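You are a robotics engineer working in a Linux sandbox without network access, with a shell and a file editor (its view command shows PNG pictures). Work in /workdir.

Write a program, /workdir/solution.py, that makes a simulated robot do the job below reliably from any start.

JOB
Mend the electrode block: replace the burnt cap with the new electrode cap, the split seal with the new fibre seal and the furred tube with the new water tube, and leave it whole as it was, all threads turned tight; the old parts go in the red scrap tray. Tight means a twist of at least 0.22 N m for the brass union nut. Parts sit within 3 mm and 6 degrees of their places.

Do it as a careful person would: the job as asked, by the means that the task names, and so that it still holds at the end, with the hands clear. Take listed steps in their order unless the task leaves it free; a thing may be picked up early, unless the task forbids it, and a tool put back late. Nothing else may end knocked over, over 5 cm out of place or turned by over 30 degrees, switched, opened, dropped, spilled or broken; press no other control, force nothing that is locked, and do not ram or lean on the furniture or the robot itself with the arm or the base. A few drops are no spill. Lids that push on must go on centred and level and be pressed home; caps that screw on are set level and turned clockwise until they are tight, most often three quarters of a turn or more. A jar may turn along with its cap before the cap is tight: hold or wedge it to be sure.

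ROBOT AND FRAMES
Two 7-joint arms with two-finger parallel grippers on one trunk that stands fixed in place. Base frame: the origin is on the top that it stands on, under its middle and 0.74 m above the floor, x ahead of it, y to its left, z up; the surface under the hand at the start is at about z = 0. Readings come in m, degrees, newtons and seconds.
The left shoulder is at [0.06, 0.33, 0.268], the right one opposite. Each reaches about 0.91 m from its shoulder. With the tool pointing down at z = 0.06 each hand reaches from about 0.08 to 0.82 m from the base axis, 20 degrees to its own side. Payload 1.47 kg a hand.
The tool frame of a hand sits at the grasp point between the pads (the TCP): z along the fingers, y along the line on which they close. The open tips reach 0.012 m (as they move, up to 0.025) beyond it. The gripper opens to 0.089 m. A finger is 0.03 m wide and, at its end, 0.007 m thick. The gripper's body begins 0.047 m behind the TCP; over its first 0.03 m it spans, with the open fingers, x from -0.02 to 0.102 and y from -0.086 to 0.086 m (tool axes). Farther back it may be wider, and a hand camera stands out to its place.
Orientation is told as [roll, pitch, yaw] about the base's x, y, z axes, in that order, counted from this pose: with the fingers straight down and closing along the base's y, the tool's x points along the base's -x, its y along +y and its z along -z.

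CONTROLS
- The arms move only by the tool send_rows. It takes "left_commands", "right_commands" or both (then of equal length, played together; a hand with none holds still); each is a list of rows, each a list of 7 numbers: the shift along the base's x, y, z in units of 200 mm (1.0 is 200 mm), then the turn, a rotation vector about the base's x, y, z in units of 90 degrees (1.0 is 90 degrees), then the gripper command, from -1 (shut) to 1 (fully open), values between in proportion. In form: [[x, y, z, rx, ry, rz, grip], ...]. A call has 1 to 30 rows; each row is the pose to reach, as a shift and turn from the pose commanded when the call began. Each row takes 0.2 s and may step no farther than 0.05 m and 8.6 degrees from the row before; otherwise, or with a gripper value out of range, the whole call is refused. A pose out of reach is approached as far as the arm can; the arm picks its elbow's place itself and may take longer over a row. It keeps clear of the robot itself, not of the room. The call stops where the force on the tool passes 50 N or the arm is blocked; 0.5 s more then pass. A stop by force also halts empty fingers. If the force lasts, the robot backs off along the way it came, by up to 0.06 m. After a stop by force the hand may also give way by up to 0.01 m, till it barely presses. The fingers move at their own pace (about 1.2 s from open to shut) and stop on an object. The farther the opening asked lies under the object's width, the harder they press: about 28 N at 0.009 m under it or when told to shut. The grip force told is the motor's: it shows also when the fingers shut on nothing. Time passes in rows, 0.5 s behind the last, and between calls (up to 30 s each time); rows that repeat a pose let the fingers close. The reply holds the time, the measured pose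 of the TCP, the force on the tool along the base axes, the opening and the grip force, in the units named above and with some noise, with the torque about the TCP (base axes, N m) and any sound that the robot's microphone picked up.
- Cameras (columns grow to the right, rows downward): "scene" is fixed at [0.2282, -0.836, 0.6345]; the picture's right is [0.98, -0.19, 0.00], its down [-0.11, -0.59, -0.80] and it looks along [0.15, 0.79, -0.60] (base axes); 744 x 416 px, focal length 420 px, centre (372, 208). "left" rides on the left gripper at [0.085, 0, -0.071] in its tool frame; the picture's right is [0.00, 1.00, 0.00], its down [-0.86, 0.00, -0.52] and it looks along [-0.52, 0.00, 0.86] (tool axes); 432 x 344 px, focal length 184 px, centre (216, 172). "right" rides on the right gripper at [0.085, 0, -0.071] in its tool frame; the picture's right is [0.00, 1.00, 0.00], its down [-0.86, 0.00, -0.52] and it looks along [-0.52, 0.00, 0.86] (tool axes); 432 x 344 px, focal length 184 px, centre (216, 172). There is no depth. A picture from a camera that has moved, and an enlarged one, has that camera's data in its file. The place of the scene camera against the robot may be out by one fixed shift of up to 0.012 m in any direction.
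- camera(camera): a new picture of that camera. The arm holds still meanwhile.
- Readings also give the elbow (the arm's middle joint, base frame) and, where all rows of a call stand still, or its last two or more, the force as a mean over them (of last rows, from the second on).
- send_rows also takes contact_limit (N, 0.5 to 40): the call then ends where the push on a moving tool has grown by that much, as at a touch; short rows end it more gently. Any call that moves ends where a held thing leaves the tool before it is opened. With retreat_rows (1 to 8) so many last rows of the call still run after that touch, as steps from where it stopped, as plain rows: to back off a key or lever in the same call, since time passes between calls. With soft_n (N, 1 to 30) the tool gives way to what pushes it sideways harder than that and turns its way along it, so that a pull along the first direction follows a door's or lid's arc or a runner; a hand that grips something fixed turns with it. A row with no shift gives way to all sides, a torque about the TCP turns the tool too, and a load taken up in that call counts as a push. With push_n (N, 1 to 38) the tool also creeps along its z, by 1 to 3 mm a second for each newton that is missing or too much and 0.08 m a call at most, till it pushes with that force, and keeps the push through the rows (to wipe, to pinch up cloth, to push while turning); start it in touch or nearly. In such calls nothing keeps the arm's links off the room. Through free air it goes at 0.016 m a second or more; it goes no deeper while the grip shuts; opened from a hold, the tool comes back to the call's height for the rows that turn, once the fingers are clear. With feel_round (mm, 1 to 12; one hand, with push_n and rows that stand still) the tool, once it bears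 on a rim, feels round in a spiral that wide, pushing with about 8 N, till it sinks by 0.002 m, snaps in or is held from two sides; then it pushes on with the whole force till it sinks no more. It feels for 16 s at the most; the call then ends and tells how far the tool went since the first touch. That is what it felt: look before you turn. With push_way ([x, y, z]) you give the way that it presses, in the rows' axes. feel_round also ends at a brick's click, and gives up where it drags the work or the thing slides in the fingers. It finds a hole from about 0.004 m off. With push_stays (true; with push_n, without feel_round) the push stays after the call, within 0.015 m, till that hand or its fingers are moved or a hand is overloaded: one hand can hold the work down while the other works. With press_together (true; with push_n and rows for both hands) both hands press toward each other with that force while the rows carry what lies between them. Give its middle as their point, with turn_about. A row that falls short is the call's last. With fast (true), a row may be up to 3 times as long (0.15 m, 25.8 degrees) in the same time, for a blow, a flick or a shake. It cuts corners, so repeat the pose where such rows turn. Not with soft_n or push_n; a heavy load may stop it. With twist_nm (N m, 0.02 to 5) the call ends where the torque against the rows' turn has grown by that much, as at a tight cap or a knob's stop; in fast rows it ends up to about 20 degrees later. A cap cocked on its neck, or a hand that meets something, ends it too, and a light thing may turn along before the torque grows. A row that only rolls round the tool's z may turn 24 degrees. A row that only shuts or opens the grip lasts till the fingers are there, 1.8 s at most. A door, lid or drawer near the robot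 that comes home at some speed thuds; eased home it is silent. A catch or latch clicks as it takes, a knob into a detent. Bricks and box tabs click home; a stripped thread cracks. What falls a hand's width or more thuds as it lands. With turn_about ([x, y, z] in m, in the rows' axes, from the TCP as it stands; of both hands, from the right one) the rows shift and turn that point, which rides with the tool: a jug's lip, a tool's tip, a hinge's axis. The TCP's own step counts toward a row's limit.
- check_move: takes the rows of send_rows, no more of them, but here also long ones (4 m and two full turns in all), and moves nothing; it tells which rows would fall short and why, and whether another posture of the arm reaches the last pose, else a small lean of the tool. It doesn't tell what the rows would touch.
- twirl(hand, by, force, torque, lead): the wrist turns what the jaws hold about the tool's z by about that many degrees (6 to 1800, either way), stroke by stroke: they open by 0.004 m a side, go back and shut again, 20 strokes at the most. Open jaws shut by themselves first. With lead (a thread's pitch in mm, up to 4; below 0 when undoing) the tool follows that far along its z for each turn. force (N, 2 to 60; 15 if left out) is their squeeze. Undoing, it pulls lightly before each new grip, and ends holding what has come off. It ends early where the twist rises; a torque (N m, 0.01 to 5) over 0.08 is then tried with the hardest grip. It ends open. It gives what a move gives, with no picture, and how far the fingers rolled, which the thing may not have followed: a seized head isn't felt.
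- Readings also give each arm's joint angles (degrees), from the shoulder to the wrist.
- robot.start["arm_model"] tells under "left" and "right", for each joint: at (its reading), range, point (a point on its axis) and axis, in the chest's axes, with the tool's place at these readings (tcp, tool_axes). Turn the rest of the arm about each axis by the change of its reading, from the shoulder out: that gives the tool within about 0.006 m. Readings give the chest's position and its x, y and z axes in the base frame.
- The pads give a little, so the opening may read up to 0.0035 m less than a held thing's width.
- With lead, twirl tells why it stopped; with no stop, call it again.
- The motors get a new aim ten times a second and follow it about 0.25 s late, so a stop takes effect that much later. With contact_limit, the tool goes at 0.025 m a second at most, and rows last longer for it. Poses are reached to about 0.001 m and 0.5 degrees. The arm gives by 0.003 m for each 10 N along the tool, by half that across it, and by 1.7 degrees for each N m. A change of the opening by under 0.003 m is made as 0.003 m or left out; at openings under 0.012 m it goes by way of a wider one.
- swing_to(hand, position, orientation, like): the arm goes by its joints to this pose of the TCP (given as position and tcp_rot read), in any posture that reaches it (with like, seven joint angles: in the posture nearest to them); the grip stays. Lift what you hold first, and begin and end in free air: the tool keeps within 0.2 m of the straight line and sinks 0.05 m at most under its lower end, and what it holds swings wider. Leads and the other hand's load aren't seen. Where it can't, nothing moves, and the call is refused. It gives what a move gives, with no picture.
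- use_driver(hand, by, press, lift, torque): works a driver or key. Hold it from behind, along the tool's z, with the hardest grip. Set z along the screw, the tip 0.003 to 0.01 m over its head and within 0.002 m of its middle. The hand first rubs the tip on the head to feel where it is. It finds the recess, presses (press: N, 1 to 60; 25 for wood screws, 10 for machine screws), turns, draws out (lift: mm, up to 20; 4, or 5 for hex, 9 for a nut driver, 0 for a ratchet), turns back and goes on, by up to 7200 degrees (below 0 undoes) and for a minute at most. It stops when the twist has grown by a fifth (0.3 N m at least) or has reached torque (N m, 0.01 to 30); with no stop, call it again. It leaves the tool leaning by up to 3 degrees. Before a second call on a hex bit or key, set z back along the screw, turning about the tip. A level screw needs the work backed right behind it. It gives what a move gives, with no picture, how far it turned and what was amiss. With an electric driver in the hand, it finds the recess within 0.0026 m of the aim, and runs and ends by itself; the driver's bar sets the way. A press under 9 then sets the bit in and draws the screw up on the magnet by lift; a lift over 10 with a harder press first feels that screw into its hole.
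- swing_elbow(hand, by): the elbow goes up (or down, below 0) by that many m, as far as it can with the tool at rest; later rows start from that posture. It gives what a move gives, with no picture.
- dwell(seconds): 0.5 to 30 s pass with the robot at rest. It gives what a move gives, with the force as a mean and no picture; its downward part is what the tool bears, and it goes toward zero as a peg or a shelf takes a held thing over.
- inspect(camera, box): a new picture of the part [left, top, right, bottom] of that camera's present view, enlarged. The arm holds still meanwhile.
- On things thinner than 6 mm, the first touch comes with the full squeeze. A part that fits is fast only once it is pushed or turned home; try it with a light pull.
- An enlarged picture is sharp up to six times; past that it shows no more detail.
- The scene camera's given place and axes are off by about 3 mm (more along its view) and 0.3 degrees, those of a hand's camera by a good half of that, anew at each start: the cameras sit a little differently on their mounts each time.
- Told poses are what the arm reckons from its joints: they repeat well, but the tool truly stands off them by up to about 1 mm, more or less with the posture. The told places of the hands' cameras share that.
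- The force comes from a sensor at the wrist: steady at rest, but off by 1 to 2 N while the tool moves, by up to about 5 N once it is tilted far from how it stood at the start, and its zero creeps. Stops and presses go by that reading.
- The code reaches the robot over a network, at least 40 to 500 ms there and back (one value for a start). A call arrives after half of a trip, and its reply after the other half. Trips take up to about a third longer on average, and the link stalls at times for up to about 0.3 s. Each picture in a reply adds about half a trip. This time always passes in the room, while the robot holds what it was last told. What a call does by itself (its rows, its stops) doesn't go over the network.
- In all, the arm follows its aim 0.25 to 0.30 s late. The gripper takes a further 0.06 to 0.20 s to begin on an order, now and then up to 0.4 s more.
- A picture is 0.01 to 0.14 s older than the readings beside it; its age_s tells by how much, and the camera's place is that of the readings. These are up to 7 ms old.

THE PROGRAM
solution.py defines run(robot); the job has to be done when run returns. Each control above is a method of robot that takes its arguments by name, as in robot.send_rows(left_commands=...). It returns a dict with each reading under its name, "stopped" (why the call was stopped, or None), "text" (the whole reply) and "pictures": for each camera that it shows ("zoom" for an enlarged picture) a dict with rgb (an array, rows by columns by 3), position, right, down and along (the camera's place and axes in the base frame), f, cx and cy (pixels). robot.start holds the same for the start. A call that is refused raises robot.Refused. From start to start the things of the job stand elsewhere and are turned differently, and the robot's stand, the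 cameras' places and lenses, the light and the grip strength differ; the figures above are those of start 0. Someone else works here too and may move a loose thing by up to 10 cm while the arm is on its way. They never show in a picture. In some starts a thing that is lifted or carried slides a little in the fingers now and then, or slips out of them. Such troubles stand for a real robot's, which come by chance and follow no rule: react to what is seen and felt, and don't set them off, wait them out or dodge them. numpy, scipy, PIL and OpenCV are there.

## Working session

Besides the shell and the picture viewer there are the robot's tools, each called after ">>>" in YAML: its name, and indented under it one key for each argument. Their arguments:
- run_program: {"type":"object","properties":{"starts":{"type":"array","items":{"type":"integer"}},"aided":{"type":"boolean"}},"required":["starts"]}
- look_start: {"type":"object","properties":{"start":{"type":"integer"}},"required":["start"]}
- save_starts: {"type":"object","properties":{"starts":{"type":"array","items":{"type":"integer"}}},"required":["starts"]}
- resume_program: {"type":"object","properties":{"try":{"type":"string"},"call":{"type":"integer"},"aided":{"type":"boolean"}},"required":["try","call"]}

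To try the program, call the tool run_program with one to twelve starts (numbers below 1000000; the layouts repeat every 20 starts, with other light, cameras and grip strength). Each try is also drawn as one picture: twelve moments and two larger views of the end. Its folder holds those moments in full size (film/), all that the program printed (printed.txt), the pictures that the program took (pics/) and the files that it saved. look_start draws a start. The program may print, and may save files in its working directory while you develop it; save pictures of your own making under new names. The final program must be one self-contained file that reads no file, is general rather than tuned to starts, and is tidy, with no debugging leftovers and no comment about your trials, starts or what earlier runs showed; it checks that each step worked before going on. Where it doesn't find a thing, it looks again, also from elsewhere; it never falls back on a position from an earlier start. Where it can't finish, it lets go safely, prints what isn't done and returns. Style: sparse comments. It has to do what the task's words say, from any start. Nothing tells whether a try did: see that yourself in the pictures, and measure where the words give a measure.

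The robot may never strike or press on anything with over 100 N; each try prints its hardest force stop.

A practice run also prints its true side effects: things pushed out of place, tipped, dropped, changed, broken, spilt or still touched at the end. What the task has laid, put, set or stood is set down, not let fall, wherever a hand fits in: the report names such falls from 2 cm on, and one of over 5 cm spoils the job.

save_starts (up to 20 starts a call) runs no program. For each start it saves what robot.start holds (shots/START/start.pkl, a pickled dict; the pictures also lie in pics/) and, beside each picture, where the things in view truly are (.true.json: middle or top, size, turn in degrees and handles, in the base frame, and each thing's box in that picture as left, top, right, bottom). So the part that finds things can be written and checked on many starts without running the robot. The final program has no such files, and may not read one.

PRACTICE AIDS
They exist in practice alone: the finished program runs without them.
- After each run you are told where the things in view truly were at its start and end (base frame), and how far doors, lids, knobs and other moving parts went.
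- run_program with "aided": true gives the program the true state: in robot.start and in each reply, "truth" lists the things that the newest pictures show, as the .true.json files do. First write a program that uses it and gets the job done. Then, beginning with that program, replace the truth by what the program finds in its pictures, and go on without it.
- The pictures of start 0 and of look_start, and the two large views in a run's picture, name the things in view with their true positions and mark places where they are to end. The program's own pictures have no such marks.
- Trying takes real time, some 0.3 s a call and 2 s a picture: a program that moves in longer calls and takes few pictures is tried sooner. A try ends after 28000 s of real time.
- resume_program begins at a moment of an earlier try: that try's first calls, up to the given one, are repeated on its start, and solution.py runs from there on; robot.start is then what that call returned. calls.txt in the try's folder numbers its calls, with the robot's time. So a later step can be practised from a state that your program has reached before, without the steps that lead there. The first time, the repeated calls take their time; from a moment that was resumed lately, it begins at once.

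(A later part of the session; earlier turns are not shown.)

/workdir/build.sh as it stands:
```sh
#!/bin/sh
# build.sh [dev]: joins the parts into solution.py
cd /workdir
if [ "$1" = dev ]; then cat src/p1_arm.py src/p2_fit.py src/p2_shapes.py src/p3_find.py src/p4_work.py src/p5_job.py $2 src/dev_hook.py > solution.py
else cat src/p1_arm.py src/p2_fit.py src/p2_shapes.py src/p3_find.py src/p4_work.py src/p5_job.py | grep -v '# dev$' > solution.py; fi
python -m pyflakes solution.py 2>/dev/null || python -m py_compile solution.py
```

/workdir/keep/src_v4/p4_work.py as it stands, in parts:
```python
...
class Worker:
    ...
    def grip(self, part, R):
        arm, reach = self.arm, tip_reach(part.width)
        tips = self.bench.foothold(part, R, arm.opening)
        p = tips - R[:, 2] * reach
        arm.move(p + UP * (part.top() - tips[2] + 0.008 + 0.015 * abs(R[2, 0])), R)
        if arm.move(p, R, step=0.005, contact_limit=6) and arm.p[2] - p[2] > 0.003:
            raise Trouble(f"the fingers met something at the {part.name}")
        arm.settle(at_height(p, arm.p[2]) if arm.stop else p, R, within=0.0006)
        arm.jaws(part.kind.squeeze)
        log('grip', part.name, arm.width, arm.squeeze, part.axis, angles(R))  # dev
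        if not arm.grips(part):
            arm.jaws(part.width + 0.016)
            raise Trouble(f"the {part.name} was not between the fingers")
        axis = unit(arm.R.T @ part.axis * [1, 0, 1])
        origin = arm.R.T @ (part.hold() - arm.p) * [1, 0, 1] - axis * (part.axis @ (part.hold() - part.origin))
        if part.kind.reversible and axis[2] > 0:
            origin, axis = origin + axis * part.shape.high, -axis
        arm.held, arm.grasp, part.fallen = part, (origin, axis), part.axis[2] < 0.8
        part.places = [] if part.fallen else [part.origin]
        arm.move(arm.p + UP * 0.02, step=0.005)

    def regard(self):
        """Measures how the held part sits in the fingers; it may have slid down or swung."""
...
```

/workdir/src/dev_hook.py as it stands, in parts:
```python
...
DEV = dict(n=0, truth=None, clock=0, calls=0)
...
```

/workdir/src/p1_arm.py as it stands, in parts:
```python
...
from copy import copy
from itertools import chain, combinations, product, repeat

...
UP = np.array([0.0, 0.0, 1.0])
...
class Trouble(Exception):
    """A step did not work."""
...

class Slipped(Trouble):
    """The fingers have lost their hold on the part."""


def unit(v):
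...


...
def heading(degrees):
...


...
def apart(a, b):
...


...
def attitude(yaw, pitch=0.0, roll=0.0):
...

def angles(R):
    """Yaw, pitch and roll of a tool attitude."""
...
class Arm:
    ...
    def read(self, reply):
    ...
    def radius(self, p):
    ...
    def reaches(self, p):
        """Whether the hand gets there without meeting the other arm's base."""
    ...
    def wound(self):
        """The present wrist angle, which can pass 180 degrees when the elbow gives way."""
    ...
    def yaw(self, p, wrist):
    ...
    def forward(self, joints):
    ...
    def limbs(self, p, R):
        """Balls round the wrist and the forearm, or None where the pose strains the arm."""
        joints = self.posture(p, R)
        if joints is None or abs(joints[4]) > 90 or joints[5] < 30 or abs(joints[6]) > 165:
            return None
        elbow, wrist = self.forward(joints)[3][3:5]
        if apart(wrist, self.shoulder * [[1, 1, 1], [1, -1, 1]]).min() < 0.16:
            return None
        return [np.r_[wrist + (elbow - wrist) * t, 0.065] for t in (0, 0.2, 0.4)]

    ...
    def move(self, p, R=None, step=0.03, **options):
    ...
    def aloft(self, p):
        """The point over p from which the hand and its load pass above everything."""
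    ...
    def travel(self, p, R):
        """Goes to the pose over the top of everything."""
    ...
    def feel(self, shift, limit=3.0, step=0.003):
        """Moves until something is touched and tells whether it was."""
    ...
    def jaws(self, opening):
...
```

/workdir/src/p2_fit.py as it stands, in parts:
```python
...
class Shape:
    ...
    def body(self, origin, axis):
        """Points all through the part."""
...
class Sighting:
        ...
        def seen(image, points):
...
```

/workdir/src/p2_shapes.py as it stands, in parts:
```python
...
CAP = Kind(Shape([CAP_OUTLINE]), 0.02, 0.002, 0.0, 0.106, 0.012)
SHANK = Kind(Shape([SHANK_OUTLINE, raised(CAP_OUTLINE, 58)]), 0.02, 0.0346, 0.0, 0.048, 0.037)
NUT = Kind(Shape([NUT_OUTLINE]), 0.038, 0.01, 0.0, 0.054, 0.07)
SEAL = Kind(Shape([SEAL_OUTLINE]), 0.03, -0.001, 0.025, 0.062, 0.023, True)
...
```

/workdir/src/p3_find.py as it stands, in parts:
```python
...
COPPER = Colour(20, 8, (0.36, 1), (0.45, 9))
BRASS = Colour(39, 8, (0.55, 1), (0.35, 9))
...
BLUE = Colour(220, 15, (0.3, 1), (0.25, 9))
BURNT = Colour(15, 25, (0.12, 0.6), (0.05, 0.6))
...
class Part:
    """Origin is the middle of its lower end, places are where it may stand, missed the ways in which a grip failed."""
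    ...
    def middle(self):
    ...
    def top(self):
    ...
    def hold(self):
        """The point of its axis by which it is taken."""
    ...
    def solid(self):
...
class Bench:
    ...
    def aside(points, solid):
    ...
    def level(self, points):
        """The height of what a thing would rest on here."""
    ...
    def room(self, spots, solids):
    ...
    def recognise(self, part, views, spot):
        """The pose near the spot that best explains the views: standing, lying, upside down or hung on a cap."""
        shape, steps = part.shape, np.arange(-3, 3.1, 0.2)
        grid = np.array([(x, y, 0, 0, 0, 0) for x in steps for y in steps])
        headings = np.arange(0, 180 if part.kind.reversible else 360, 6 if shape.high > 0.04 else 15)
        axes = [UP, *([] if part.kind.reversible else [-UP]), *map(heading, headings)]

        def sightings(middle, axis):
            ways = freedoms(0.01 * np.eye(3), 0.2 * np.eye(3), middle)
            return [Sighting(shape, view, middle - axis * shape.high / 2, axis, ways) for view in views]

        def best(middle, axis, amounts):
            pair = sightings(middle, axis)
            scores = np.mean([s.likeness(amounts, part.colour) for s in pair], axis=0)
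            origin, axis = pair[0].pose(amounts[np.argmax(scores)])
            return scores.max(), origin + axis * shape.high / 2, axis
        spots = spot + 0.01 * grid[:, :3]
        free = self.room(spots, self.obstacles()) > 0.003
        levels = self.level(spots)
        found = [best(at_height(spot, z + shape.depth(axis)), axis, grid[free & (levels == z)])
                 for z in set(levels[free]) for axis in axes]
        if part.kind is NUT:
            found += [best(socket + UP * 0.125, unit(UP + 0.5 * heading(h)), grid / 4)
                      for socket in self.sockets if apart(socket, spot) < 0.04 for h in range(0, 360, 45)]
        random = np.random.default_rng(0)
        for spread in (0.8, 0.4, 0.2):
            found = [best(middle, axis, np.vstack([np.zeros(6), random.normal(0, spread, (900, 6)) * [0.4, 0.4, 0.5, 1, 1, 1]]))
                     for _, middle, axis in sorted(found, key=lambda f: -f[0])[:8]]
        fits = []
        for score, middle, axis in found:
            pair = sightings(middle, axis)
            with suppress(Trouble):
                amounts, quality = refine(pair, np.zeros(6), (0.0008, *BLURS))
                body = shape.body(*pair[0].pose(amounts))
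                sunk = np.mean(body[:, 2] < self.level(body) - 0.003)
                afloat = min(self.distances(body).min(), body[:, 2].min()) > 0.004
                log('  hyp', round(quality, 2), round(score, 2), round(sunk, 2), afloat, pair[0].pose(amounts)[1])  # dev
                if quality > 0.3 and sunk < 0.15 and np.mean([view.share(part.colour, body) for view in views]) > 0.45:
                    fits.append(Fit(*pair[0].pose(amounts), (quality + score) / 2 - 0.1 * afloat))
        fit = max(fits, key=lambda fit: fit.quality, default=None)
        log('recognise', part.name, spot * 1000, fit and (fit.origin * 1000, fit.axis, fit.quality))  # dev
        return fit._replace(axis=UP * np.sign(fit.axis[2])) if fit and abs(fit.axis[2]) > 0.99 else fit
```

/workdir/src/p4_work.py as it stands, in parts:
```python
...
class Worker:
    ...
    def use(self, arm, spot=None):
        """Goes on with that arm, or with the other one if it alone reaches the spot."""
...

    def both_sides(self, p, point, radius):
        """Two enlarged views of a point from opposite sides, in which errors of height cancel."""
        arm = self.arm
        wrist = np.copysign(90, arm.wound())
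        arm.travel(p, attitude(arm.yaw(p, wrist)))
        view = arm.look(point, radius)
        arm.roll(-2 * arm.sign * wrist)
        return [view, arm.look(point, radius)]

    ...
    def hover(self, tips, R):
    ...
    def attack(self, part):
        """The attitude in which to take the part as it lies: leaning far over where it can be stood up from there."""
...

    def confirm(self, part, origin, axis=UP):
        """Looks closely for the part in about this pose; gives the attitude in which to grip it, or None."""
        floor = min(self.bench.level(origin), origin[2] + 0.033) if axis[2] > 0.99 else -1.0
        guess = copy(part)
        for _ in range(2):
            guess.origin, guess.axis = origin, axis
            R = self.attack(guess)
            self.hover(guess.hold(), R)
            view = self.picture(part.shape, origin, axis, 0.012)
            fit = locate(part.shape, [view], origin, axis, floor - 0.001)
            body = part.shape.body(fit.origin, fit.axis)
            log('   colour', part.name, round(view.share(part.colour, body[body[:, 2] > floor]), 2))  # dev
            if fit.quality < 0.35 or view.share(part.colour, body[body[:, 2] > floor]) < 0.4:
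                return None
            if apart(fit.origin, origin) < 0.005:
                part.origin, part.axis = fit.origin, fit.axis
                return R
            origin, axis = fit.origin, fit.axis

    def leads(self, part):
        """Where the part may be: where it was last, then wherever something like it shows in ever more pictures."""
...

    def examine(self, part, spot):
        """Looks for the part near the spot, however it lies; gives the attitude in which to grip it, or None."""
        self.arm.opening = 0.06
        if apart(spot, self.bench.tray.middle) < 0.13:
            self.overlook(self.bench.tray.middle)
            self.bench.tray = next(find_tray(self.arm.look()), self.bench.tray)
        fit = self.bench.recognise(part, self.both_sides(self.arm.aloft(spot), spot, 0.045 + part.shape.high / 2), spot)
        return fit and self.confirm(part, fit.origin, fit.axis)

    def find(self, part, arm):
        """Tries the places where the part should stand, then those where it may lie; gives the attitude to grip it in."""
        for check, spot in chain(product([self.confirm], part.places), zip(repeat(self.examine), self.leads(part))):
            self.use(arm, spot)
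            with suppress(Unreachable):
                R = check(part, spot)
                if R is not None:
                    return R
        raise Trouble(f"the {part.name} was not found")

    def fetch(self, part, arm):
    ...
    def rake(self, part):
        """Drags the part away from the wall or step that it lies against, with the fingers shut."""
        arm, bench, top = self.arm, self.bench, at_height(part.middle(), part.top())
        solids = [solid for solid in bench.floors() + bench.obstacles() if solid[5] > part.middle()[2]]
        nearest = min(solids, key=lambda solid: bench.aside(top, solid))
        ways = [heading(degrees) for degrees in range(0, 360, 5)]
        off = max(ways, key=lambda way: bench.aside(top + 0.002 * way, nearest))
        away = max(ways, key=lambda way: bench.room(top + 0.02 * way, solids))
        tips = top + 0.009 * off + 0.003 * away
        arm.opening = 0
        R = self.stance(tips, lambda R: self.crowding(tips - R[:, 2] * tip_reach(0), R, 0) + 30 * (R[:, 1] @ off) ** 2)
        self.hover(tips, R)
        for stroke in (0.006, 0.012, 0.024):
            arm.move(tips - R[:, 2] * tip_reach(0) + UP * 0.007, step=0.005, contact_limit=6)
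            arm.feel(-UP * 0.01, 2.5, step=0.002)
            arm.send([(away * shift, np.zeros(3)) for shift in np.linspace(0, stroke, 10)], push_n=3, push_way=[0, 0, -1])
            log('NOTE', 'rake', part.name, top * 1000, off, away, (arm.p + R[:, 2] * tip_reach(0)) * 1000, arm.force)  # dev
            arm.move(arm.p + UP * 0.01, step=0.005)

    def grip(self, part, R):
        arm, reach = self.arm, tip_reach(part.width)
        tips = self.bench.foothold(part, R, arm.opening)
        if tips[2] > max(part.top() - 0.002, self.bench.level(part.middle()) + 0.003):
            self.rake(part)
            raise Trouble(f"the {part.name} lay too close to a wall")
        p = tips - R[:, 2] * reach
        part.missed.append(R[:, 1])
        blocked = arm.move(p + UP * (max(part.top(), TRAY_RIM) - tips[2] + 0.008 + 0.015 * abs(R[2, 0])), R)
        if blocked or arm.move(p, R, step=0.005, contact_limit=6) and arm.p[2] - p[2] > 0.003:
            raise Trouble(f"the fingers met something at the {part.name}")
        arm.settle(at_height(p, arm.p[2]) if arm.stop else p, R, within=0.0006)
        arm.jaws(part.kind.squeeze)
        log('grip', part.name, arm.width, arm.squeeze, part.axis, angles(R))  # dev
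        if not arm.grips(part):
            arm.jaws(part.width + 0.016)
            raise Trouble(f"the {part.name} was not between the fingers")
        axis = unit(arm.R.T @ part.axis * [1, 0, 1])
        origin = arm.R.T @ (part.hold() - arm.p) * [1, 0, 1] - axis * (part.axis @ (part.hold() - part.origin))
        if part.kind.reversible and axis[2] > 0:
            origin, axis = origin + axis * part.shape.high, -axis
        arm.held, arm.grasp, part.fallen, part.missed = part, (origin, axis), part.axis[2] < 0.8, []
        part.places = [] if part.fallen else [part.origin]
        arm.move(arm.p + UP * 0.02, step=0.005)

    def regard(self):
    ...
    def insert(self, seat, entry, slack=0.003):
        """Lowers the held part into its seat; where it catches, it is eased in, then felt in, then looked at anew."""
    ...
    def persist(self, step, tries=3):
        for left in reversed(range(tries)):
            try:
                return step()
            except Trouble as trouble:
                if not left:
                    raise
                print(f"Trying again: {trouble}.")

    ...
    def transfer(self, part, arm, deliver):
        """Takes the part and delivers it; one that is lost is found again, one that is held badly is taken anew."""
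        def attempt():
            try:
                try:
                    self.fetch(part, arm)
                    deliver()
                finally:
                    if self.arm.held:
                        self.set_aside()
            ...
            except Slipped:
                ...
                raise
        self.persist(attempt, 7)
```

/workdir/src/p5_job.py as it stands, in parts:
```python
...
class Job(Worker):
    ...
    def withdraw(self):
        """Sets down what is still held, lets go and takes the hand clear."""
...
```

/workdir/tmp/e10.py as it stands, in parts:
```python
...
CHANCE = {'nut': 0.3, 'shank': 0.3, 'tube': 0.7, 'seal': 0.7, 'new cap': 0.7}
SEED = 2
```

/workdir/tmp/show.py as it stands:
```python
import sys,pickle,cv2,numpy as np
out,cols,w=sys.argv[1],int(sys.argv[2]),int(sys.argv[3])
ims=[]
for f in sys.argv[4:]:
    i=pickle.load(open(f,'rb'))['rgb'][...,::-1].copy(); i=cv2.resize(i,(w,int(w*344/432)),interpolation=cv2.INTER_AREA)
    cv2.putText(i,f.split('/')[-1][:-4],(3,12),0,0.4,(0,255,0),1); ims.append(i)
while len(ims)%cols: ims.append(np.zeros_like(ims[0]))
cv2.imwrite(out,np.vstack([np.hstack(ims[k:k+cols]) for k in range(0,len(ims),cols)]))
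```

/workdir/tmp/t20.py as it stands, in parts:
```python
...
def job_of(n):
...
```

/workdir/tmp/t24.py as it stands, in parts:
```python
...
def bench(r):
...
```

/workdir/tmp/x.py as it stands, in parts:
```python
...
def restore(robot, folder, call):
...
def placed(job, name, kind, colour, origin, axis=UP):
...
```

View /workdir/tmp/a.png

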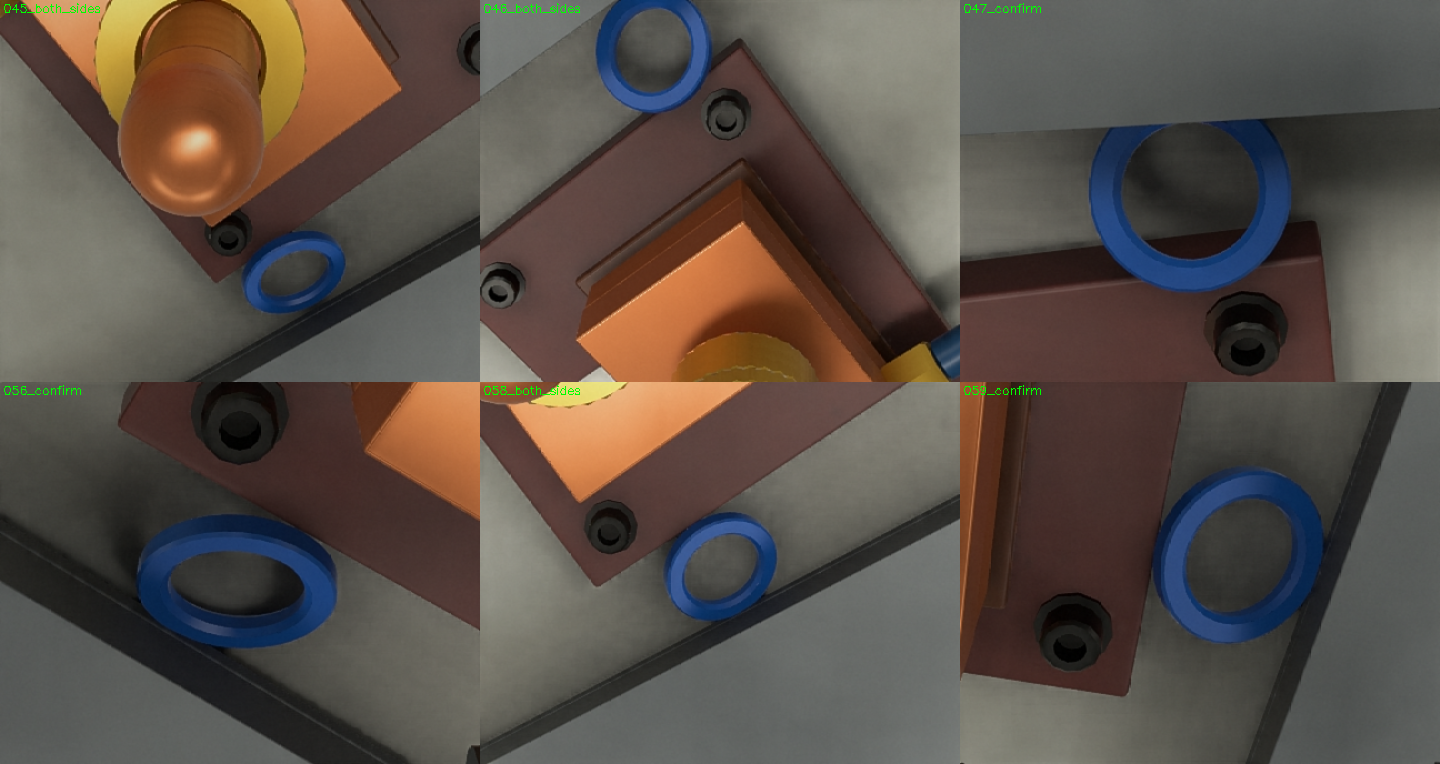

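```bash
cd /workdir && grep -v hyp runs/050_start14/log.txt | sed -n 6,24p | grep -v rake | cut -c1-190; grep -v hyp runs/050_start13/log.txt | grep "c1[6-9][0-9] \|c2[0-9][0-9] " | cut -c1-150 | head -12; ls runs/050_start13 | sed -n 40,52p | tr '\n' ' '; python tmp/show.py tmp/a.png 3 480 runs/050_start14/01[2-4]_*.pkl runs/050_start13/04[2-7]_*.pkl
```

```text
[57s c30 p10] send_rows ['heard: pop']
[64s c34 p10] SLIP burnt cap [395.49 -24.2  169.39] 0.0 22.0
[70s c40 p13] recognise burnt cap [395.47 -24.2   56.  ] (array([395.95, -25.31,  65.24]), array([ 0.  ,  0.54, -0.84]), np.float64(0.795211332728786))
[75s c42 p14] locate [403.63 -18.08  65.27] off [7.68 7.22 0.03] q 0.2
[75s c42 p14]    colour burnt cap 0.0
[127s c65 p22] recognise burnt cap [403.15 -91.91  16.13] None
[155s c79 p26] recognise burnt cap [430.12 206.73  16.56] None
[168s c87 p29] recognise burnt cap [ 360.2  -106.61   16.59] None
[189s c102 p35] recognise burnt cap [ 285.12 -330.49   16.68] None
[213s c115 p38] recognise burnt cap [337.57 -55.14  16.08] None
[228s c123 p40] recognise burnt cap [594.45 400.07   7.67] None
[235s c127 p42] recognise burnt cap [616.83 466.39   8.55] None
[248s c135 p45] recognise burnt cap [608.38 351.52   8.43] None
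[255s c139 p47] recognise burnt cap [600.74 436.38   9.14] None
[260s c143 p49] recognise burnt cap [616.5  502.41   9.86] None
[282s c155 p52] recognise burnt cap [224.2   90.62   8.38] None
[306s c167 p55] recognise burnt cap [369.97 -46.45  50.66] None
[330s c179 p58] recognise burnt cap [395.47 -24.2   56.  ] (array([396.13, -25.48,  65.18]), array([ 0.  ,  0.54, -0.84]), np.float64(0.8090394660542088))
[335s c181 p59] locate [403.57 -17.9   65.22] off [7.44 7.58 0.03] q 0.18
[332s c162 p38] SLIP split seal [ 413.72 -107.74  158.53] 0.0 20.8
[339s c168 p41] recognise split seal [ 413.72 -107.74   61.  ] None
[355s c175 p44] recognise split seal [397.34 -66.16  65.7 ] None
[362s c179 p46] recognise split seal [ 367.83 -199.4    41.75] None
[386s c189 p50] recognise split seal [372.89 -93.62  49.92] None
[402s c196 p53] recognise split seal [ 334.97 -366.87   29.77] None
[420s c204 p56] recognise split seal [369.49 -60.97  50.6 ] None
[428s c208 p58] recognise split seal [457.67 151.62  56.27] None
[460s c220 p61] recognise split seal [ 366.02 -142.12   15.33] None
[499s c236 p66] recognise split seal [ 423.87 -190.49   52.37] None
[515s c244 p69] recognise split seal [ 353.6  -167.46   16.52] None
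[524s c248 p71] recognise split seal [350.9   30.    16.95] None
039_catch.pkl 040_both_sides.pkl 041_both_sides.pkl 042_leads.pkl 043_both_sides.pkl 044_both_sides.pkl 045_both_sides.pkl 046_both_sides.pkl 047_view_from.pkl 048_view_from.pkl 049_both_sides.pkl 050_both_sides.pkl 051_examine.pkl 
```

View /workdir/tmp/a.png

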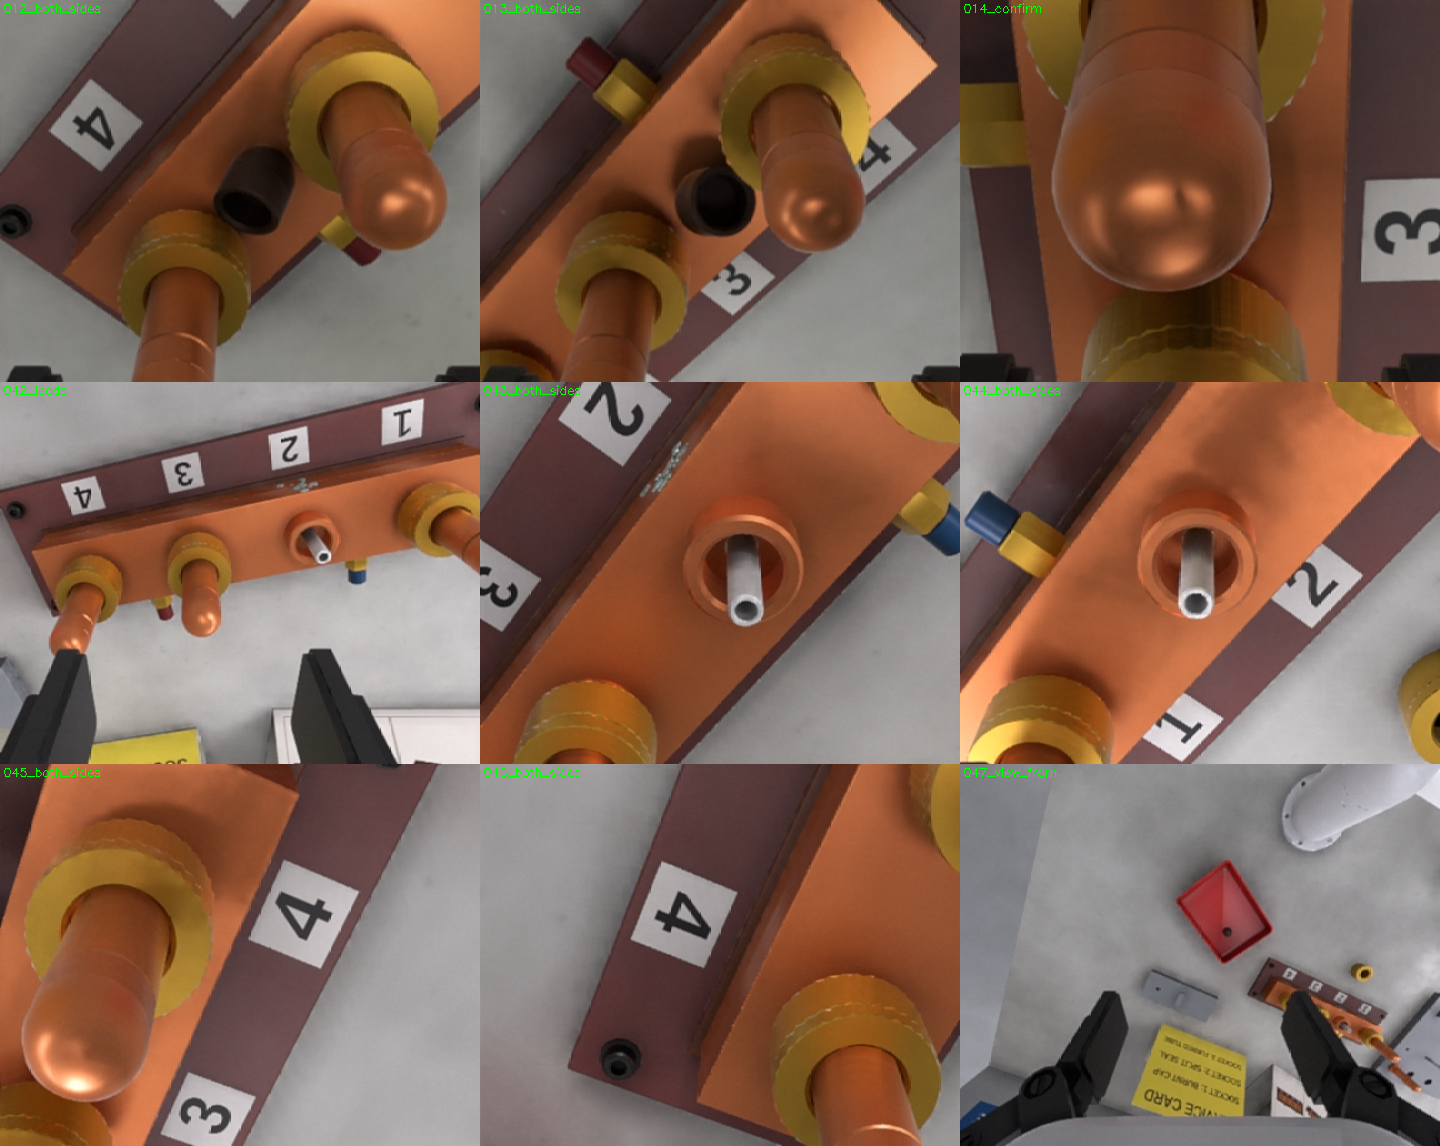

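```bash
cd /workdir && grep "out of reach\|blocked" runs/050_start13/log.txt | cut -c1-260 | head -8; sed -n '/^108[2-9] \|^127[2-5] /p' runs/050_start13/moves.txt | cut -c1-200; cat > tmp/t28.py <<'E'
__name__='x'; exec(open('/workdir/tmp/t20.py').read())
j=job_of(13); a=j.left
for q in ([67,17.7,12.8,103.3,-24.4,102.1,-23.8],[77.7,18.9,1.7,95.8,-23,110.5,-26.8],[53.3,22.9,27.8,99.7,-30.8,92.1,151.9],[62.8,21,16.3,100.4,-27.3,89.8,149.2]):
    p,R,J,pts=a.forward(np.array(q,float)); print(p,angles(R).round(),'elbow',pts[3],'wrist',pts[4],pts[5],pts[6])
E
python tmp/t28.py
```

```text
[2273s c1084 p357] send_rows ['left hand out of reach, approached as far as the arm can: row 20 (row 20: the arm would meet the other arm; short by 0.004 m and 4.0 degrees)']
[2275s c1086 p357] send_rows ['left hand out of reach, approached as far as the arm can: row 1 (row 1: the arm would meet the other arm; short by 0.02 m and 0.0 degrees)']
[2276s c1087 p357] send_rows ['left hand out of reach, approached as far as the arm can: row 1 (row 1: the arm would meet the other arm; short by 0.024 m and 1.0 degrees)']
[2278s c1089 p357] send_rows ['left hand out of reach, approached as far as the arm can: row 2 (row 2: the arm would meet the other arm; short by 0.009 m and 8.0 degrees)']
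[2644s c1274 p379] send_rows ['left hand out of reach, approached as far as the arm can: row 7 (row 7: the arm would meet the other arm; short by 0.0 m and 9.0 degrees)']
[2818s c1353 p404] send_rows ['left hand out of reach, approached as far as the arm can: row 7 (row 7: the arm would meet the other arm; short by 0.0 m and 9.0 degrees)']
[3005s c1436 p431] send_rows ['left hand out of reach, approached as far as the arm can: row 7 (row 7: the arm would meet the other arm; short by 0.0 m and 9.0 degrees)']
[3164s c1508 p456] send_rows ['left hand out of reach, approached as far as the arm can: row 7 (row 7: the arm would meet the other arm; short by 0.0 m and 9.0 degrees)']
1082 2265.9 l send<jaws<grip<grip (1, ([0., 0., 0.])) {} -> [250.2  70.   29.4] [ 0.  45.2 33.4] F [ 1.9  0.6 -1. ] w 0.0192 27.8 j [  70   18  -39  142   58   66 -162] 
1083 2267.6 l send<follow<follow<move (4, ([ 0.,  0., 20.])) {} -> [250.1  70.9  50.3] [ 0.  45.2 33.5] F [ 2.1  0.8 -3. ] w 0.0192 28.1 j [  71   14  -41  143   54   66 -158] 
1084 2272.8 l send<follow<follow<travel (25, ([-22.12, -90.34,  30.96])) {} -> [229.5 -16.  204.5] [  0.  -46.7  71.2] F [-0.7 -1.2 -1.4] w 0.0192 27.9 j [ 67  18  13 103 -24 102 -24] 
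1085 2274.1 l swing<swing_down<travel<carry swing_to {} -> [228.4 -19.9 245.4] [  0.  -50.2  72.7] F [-0.5 -1.3 -1.8] w 0.0192 28.0 j [ 78  19   2  96 -23 110 -27] 
1086 2275.2 l send<follow<follow<swing_down (7, ([  -0.42,    0.46, -164.14])) {} -> [228.5 -19.8 245.1] [  0.  -50.2  72.7] F [-0.5 -1.2 -1.8] w 0.0192 27.6 j [ 78  19   2  96 -23 110 -27] 
1087 2276.5 l send<follow<follow<move (7, ([ -14.99,  -10.69, -163.84])) {} -> [228.5 -19.9 245.1] [  0.  -50.2  72.7] F [-0.5 -1.3 -1.7] w 0.0192 28.1 j [ 78  19   2  96 -23 110 -27] 
1089 2278.4 l send<follow<follow<travel (17, ([ -14.39,   84.2 , -163.84])) {} -> [228.5 -19.9 245.1] [  0.  -50.2  72.7] F [-0.5 -1.2 -1.8] w 0.0192 27.9 j [ 78  19   2  96 -23 110 -27] 
1273 2642.1 l send<follow<follow<travel (6, ([-28.38, -53.84,   0.1 ])) {} -> [253.4 -77.8 177.8] [   0.4   -0.1 -118.2] F [-0.4  0.4 -1.1] w 0.036 0.1 j [ 36   0  29 126   0  54 126] 
1274 2644.3 l send<follow<follow<travel (11, ([  -0.48,    0.16, -106.88])) {} -> [253.3 -77.8 177.9] [  -0.1   36.4 -118. ] F [-0.7 -0.7 -0.2] w 0.036 0.1 j [ 53  23  28 100 -31  92 152] 
1275 2645.6 l send<follow<follow<move (2, ([ 0. ,  0. , 42.1])) {} -> [252.9 -77.5 219.9] [  -0.1   36.4 -118.1] F [-0.7 -0.7 -0.5] w 0.036 0.0 j [ 54  20  28  96 -30  97 149] 
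[ 0.23  -0.016  0.205] [ 71. -47.   0.] elbow [0.103 0.199 0.532] wrist [ 0.159 -0.131  0.424] [ 0.159 -0.131  0.424] [ 0.195 -0.119  0.307]
[ 0.228 -0.02   0.245] [ 73. -50.   0.] elbow [0.089 0.188 0.528] wrist [ 0.152 -0.149  0.456] [ 0.152 -0.149  0.456] [ 0.194 -0.13   0.341]
[ 0.253 -0.078  0.178] [-118.   36.   -0.] elbow [0.134 0.19  0.52 ] wrist [ 0.178 -0.143  0.416] [ 0.178 -0.143  0.416] [ 0.211 -0.157  0.299]
[ 0.253 -0.078  0.178] [-118.   36.    0.] elbow [0.116 0.188 0.524] wrist [ 0.175 -0.141  0.416] [ 0.175 -0.141  0.416] [ 0.212 -0.156  0.3  ]
```

```bash
cd /workdir && cat > tmp/sub.py <<'E'
def sub(p,a,b):
    p='/workdir/src/'+p; s=open(p).read(); assert s.count(a)==1,(p,a,s.count(a)); open(p,'w').write(s.replace(a,b))
E
python - <<'E'
exec(open('/workdir/tmp/sub.py').read())
sub('p1_arm.py','''        if apart(wrist, self.shoulder * [[1, 1, 1], [1, -1, 1]]).min() < 0.16:
''','''        if self.radius(wrist) < 0.16 or not self.reaches(wrist):
''')
sub('p1_arm.py','''class Slipped(Trouble):''','''class Missing(Trouble):
    """A part is nowhere to be seen."""


class Slipped(Trouble):''')
sub('p1_arm.py','from itertools import chain, combinations, product, repeat','from itertools import chain, combinations, product')
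sub('p3_find.py','''        axes = [UP, *([] if part.kind.reversible else [-UP]), *map(heading, headings)]
''','''        tilted = [unit(UP + 0.5 * heading(degrees)) for degrees in range(0, 360, 45)]
        axes = [UP, *([] if part.kind.reversible else [-UP]), *tilted, *map(heading, headings)]
''')
sub('p3_find.py','''            found += [best(socket + UP * 0.125, unit(UP + 0.5 * heading(h)), grid / 4)
                      for socket in self.sockets if apart(socket, spot) < 0.04 for h in range(0, 360, 45)]
''','''            found += [best(socket + UP * 0.125, axis, grid / 4) for socket, axis in product(self.sockets, tilted)
                      if apart(socket, spot) < 0.04]
''')
sub('p3_find.py','''        return fit._replace(axis=UP * np.sign(fit.axis[2])) if fit and abs(fit.axis[2]) > 0.99 else fit
''','''        return self.stood(shape, fit) if fit and abs(fit.axis[2]) > 0.99 else fit

    def stood(self, shape, fit):
        """Sets a nearly upright fit straight, and down onto a surface that it is just above."""
        axis = UP * np.sign(fit.axis[2])
        gaps = fit.origin[2] + min(axis[2], 0) * shape.high - self.level(shape.body(fit.origin, axis))
        return fit._replace(origin=fit.origin - UP * np.max(gaps[gaps < 0.003], initial=0), axis=axis)
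''')
sub('p4_work.py','''    def both_sides(self, p, point, radius):
        """Two enlarged views of a point from opposite sides, in which errors of height cancel."""
        arm = self.arm
        wrist = np.copysign(90, arm.wound())
        arm.travel(p, attitude(arm.yaw(p, wrist)))
''','''    def both_sides(self, p, point, radius, turn=0):
        """Two enlarged views of a point from opposite sides, in which errors of height cancel."""
        arm = self.arm
        wrist = np.copysign(90, arm.wound())
        arm.travel(p, attitude(arm.yaw(p, wrist + turn)))
''')
sub('p4_work.py','''    def examine(self, part, spot):
''','''    def examine(self, part, spot, turn):
''')
sub('p4_work.py','''        fit = self.bench.recognise(part, self.both_sides(self.arm.aloft(spot), spot, 0.045 + part.shape.high / 2), spot)
        return fit and self.confirm(part, fit.origin, fit.axis)
''','''        fit = self.bench.recognise(part, self.both_sides(self.arm.aloft(spot), spot, 0.045 + part.shape.high / 2, turn), spot)
        R = fit and self.confirm(part, fit.origin, fit.axis)
        if R is None and fit and fit.quality > 0.75:  # Something may hide it from the close view.
            part.origin, part.axis = fit.origin, fit.axis
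            R = self.approach(part)
        return R
''')
sub('p4_work.py','''        for check, spot in chain(product([self.confirm], part.places), zip(repeat(self.examine), self.leads(part))):
            self.use(arm, spot)
            with suppress(Unreachable):
                R = check(part, spot)
                if R is not None:
                    return R
        raise Trouble(f"the {part.name} was not found")
''','''        for turn in (0, 45):
            for count, spot in enumerate(chain(part.places, self.leads(part))):
                self.use(arm, spot)
                with suppress(Unreachable):
                    R = self.confirm(part, spot) if count < len(part.places) else self.examine(part, spot, turn)
                    if R is not None:
                        return R
        raise Missing(f"the {part.name} was not found")
''')
sub('p4_work.py','''    def confirm(self, part, origin, axis=UP):''','''    def approach(self, part):
        """Brings the open hand before the part, in another way if the first is out of reach."""
        R = self.attack(part)
        try:
            self.hover(part.hold(), R)
        except Unreachable:
            part.missed.append(R[:, 1])
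            R = self.attack(part)
            self.hover(part.hold(), R)
        return R

    def confirm(self, part, origin, axis=UP):''')
sub('p4_work.py','''            R = self.attack(guess)
            self.hover(guess.hold(), R)
''','''            R = self.approach(guess)
''')
sub('p4_work.py','''        away = max(ways, key=lambda way: bench.room(top + 0.02 * way, solids))
''','''        away = max(ways, key=lambda way: bench.room(top + np.outer([0.01, 0.02, 0.03, 0.04, 0.05], way), solids).sum())
''')
sub('p4_work.py','''        if tips[2] > max(part.top() - 0.002, self.bench.level(part.middle()) + 0.003):
''','''        lowest = tips[2] - 0.016 * abs(R[2, 0])
        if lowest > max(part.middle()[2], part.hold()[2], self.bench.level(part.middle()) + 0.002) + 0.001:
''')
sub('p4_work.py','''        arm.jaws(part.kind.squeeze)
''','''        if part.kind is SEAL and (len(part.missed) > 1 or tips[2] > part.hold()[2] + 0.0005):
            arm.feel(-UP * 0.0015, 2.5, step=0.0005)
        arm.jaws(part.kind.squeeze)
''')
sub('p4_work.py','''        arm.held, arm.grasp, part.fallen, part.missed = part, (origin, axis), part.axis[2] < 0.8, []
        part.places = [] if part.fallen else [part.origin]
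        arm.move(arm.p + UP * 0.02, step=0.005)
''','''        arm.held, arm.grasp, part.fallen = part, (origin, axis), part.axis[2] < 0.8
        part.places = [] if part.fallen else [part.origin]
        arm.move(arm.p + UP * 0.02, step=0.005)
        part.missed = []
''')
sub('p4_work.py','''                if not left:
''','''                if not left or isinstance(trouble, Missing):
''')
sub('p4_work.py','self.persist(attempt, 7)','self.persist(attempt, 10)')
E
cat > tmp/e11.py <<'E'

def run(robot):
    DEV['loud'] = False
    t = robot.start['clock']
    if t < 110:
        job = restore(robot, '050_start14', 34); job.arm = job.right; job.bench.sockets += np.array([.4, .155, 0]) - job.bench.sockets[0]
        part = Part('burnt cap', CAP, BURNT, [], worn=True); part.origin = np.array([.395, -.024, .169])
        job.arm.jaws(0.032)
        job.transfer(part, job.right, job.scrap)
    elif t < 400:
        job = restore(robot, '050_start11', 185); job.arm = job.left; job.bench.sockets += np.array([.35, .055, 0]) - job.bench.sockets[0]; job.bench.open = 1
        placed(job, 'nut', NUT, BRASS, [.222, -.013, 0]); placed(job, 'shank', SHANK, COPPER, [.476, .165, .006])
        part = Part('seal', SEAL, BLUE, []); part.origin = np.array([.3708, .0926, .153])
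        job.arm.jaws(0.042)
        job.transfer(part, job.left, lambda: job.insert(job.bench.sockets[1] + UP * SEAL.seat, SEAL.entry, .004))
    job.withdraw()
E
cat tmp/rs.py tmp/e11.py > tmp/x.py && ./build.sh dev tmp/x.py
```

```text
(no output)
```

>>> resume_program:
  try: "050_start14"
  call: 34
  aided: true

```text
start 14: the program ran to its end; ended at 152 s after 51 calls; force stops 0; side effects: none; picture: runs/051_start14/film.png
truly, at the start (base frame, m): electrode shank middle [0.4, 0.155, 0.081], turned -90.0 degrees; fibre seal middle [0.201, 0.335, 0.028], turned -64.0 degrees; electrode shank middle [0.4, 0.085, 0.081], turned -90.0 degrees; water tube middle [0.336, 0.336, 0.032], turned -64.0 degrees; electrode shank middle [0.4, 0.015, 0.081], turned -90.0 degrees; electrode shank middle [0.4, -0.055, 0.081], turned -90.0 degrees; brass union nut middle [0.4, 0.155, 0.065], turned -90.0 degrees; electrode cap middle [0.225, 0.098, 0.011], turned -35.0 degrees; brass union nut middle [0.4, 0.085, 0.065], turned -90.0 degrees; electrode cap middle [0.4, 0.085, 0.117], turned -90.0 degrees; brass union nut middle [0.4, 0.015, 0.065], turned -90.0 degrees; electrode cap middle [0.4, 0.015, 0.117], turned -90.0 degrees; brass union nut middle [0.4, -0.055, 0.065], turned -90.0 degrees; electrode cap middle [0.4, -0.055, 0.117], turned -90.0 degrees; burnt cap middle [0.4, 0.155, 0.117], turned -90.0 degrees; scrap tray top [0.256, -0.24, 0.004], turned -95.0 degrees
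truly, at the end (base frame, m): electrode shank middle [0.4, 0.155, 0.081], turned -90.0 degrees; fibre seal middle [0.201, 0.335, 0.028], turned -64.0 degrees; electrode shank middle [0.4, 0.085, 0.081], turned -90.0 degrees; water tube middle [0.336, 0.336, 0.032], turned -64.0 degrees; electrode shank middle [0.4, 0.015, 0.081], turned -90.0 degrees; electrode shank middle [0.4, -0.055, 0.081], turned -90.0 degrees; brass union nut middle [0.4, 0.155, 0.065], turned -90.0 degrees; electrode cap middle [0.225, 0.098, 0.011], turned -35.0 degrees; brass union nut middle [0.4, 0.085, 0.065], turned -90.0 degrees; electrode cap middle [0.4, 0.085, 0.117], turned -90.0 degrees; brass union nut middle [0.4, 0.015, 0.065], turned -90.0 degrees; electrode cap middle [0.4, 0.015, 0.117], turned -90.0 degrees; brass union nut middle [0.4, -0.055, 0.065], turned -90.0 degrees; electrode cap middle [0.4, -0.055, 0.117], turned -90.0 degrees; burnt cap middle [0.273, -0.214, 0.014], turned -134.0 degrees; scrap tray top [0.256, -0.247, 0.004], turned -97.0 degrees
[88s c15 p2] SLIP burnt cap [371.82 -99.55 167.07] 0.0 22.1
Trying again: the burnt cap slipped.
```

>>> resume_program:
  try: "050_start11"
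  call: 185
  aided: true

```text
start 11: the program ran to its end; ended at 621 s after 124 calls; force stops 0; side effects: none; picture: runs/052_start11/film.png
truly, at the start (base frame, m): electrode shank middle [0.35, 0.055, 0.081], turned -90.0 degrees; fibre seal middle [0.303, 0.298, 0.028], turned -94.0 degrees; electrode shank middle [0.35, -0.015, 0.081], turned -90.0 degrees; water tube middle [0.42, 0.229, 0.032], turned -94.0 degrees; electrode shank middle [0.35, -0.085, 0.081], turned -90.0 degrees; electrode shank middle [0.35, -0.155, 0.081], turned -90.0 degrees; brass union nut middle [0.35, 0.055, 0.065], turned -90.0 degrees; electrode cap middle [0.116, -0.01, 0.011], turned 61.0 degrees; brass union nut middle [0.35, -0.015, 0.065], turned -90.0 degrees; electrode cap middle [0.35, -0.015, 0.117], turned -90.0 degrees; brass union nut middle [0.35, -0.085, 0.065], turned -90.0 degrees; electrode cap middle [0.35, -0.085, 0.117], turned -90.0 degrees; brass union nut middle [0.35, -0.155, 0.065], turned -90.0 degrees; electrode cap middle [0.35, -0.155, 0.117], turned -90.0 degrees; burnt cap middle [0.35, 0.055, 0.117], turned -90.0 degrees; scrap tray top [0.217, -0.249, 0.004], turned -66.0 degrees
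truly, at the end (base frame, m): electrode shank middle [0.35, 0.055, 0.081], turned -90.0 degrees; water tube middle [0.35, -0.015, 0.056], turned -90.0 degrees; fibre seal middle [0.35, -0.015, 0.064], turned -67.0 degrees; electrode shank middle [0.476, 0.165, 0.04], turned -95.0 degrees; water tube middle [0.42, 0.229, 0.032], turned -94.0 degrees; electrode shank middle [0.35, -0.085, 0.081], turned -90.0 degrees; electrode shank middle [0.35, -0.155, 0.081], turned -90.0 degrees; brass union nut middle [0.35, 0.055, 0.065], turned -90.0 degrees; electrode cap middle [0.35, 0.055, 0.118], turned 37.0 degrees; brass union nut middle [0.222, -0.013, 0.011], turned 104.0 degrees; electrode cap middle [0.476, 0.165, 0.075], turned -95.0 degrees; brass union nut middle [0.35, -0.085, 0.065], turned -90.0 degrees; electrode cap middle [0.35, -0.085, 0.117], turned -90.0 degrees; brass union nut middle [0.35, -0.155, 0.065], turned -90.0 degrees; electrode cap middle [0.35, -0.155, 0.117], turned -90.0 degrees; burnt cap middle [0.217, -0.21, 0.015], turned 147.0 degrees
[385s c11 p2] NOTE rake seal [377.05 124.69  15.3 ] [0. 1. 0.] [ 0.97 -0.26  0.  ] [386.3 131.4  18.1] [-0.2 -0.3  0.3]
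[392s c15 p2] NOTE rake seal [377.05 124.69  15.3 ] [0. 1. 0.] [ 0.97 -0.26  0.  ] [391.5 130.3  18. ] [-2.4  0.   3.4]
[399s c19 p2] NOTE rake seal [377.05 124.69  15.3 ] [0. 1. 0.] [ 0.97 -0.26  0.  ] [403.4 126.5  18.1] [-2.7 -0.1  4.1]
Trying again: the seal lay too close to a wall.
[426s c30 p5] NOTE rake seal [377.25 125.31  15.64] [-0.09 -1.    0.  ] [ 0.97 -0.26  0.  ] [384.5 114.7  15.9] [-2.8  2.1  4.3]
[433s c34 p5] NOTE rake seal [377.25 125.31  15.64] [-0.09 -1.    0.  ] [ 0.97 -0.26  0.  ] [390.8 112.3  15.9] [-2.1  0.9  3.4]
[440s c38 p5] NOTE rake seal [377.25 125.31  15.64] [-0.09 -1.    0.  ] [ 0.97 -0.26  0.  ] [402.6 109.1  15.4] [-0.1  0.   0. ]
Trying again: the seal lay too close to a wall.
[468s c49 p8] NOTE rake seal [391.02 125.5   15.44] [-0.09 -1.    0.  ] [ 0.87 -0.5   0.  ] [397.5 112.3  15.7] [-1.5  0.9  2.6]
[475s c53 p8] NOTE rake seal [391.02 125.5   15.44] [-0.09 -1.    0.  ] [ 0.87 -0.5   0.  ] [403.1 109.   14.1] [-0.2 -0.1  0.1]
[482s c57 p8] NOTE rake seal [391.02 125.5   15.44] [-0.09 -1.    0.  ] [ 0.87 -0.5   0.  ] [414.1 102.6   9.5] [-0.4  0.4  0. ]
Trying again: the seal lay too close to a wall.
[509s c68 p11] NOTE rake seal [391.21 125.69  15.14] [-0.09 -1.    0.  ] [ 0.82 -0.57  0.  ] [397.4 112.   16.5] [-0.2  0.7  2.6]
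[516s c72 p11] NOTE rake seal [391.21 125.69  15.14] [-0.09 -1.    0.  ] [ 0.82 -0.57  0.  ] [402.4 107.9  15.2] [-0.1 -0.3  1.6]
[523s c76 p11] NOTE rake seal [391.21 125.69  15.14] [-0.09 -1.    0.  ] [ 0.82 -0.57  0.  ] [412.7 101.5   9.6] [0.2 0.5 0.1]
Trying again: the seal lay too close to a wall.
[557s c88 p14] NOTE rake seal [406.96 123.7    3.78] [-0.09 -1.    0.  ] [ 0.71 -0.71  0.  ] [412.9 108.4   4. ] [-0.9  1.1  3.4]
[564s c92 p14] NOTE rake seal [406.96 123.7    3.78] [-0.09 -1.    0.  ] [ 0.71 -0.71  0.  ] [417.  104.6   4. ] [-0.9  0.9  2.6]
[572s c96 p14] NOTE rake seal [406.96 123.7    3.78] [-0.09 -1.    0.  ] [ 0.71 -0.71  0.  ] [425.8  95.4   4. ] [-0.8  1.   2.7]
Trying again: the seal lay too close to a wall.
```

```bash
cd /workdir && python - <<'E'
exec(open('/workdir/tmp/sub.py').read())
sub('p4_work.py','''        nearest = min(solids, key=lambda solid: bench.aside(top, solid))
''','''        nearest = min(solids, key=lambda solid: bench.aside(top, solid) + (solid[5] < top[2]))
''')
sub('p4_work.py','''        tips = top + 0.009 * off + 0.003 * away
''','''        tips = top + off * max(0.017 - part.shape.radius, 0) + 0.003 * (away - off * (away @ off))
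''')
E
sed -i 's/^SEED = 2/SEED = 3/' tmp/e10.py && ./build.sh dev tmp/e10.py
```

```text
(no output)
```

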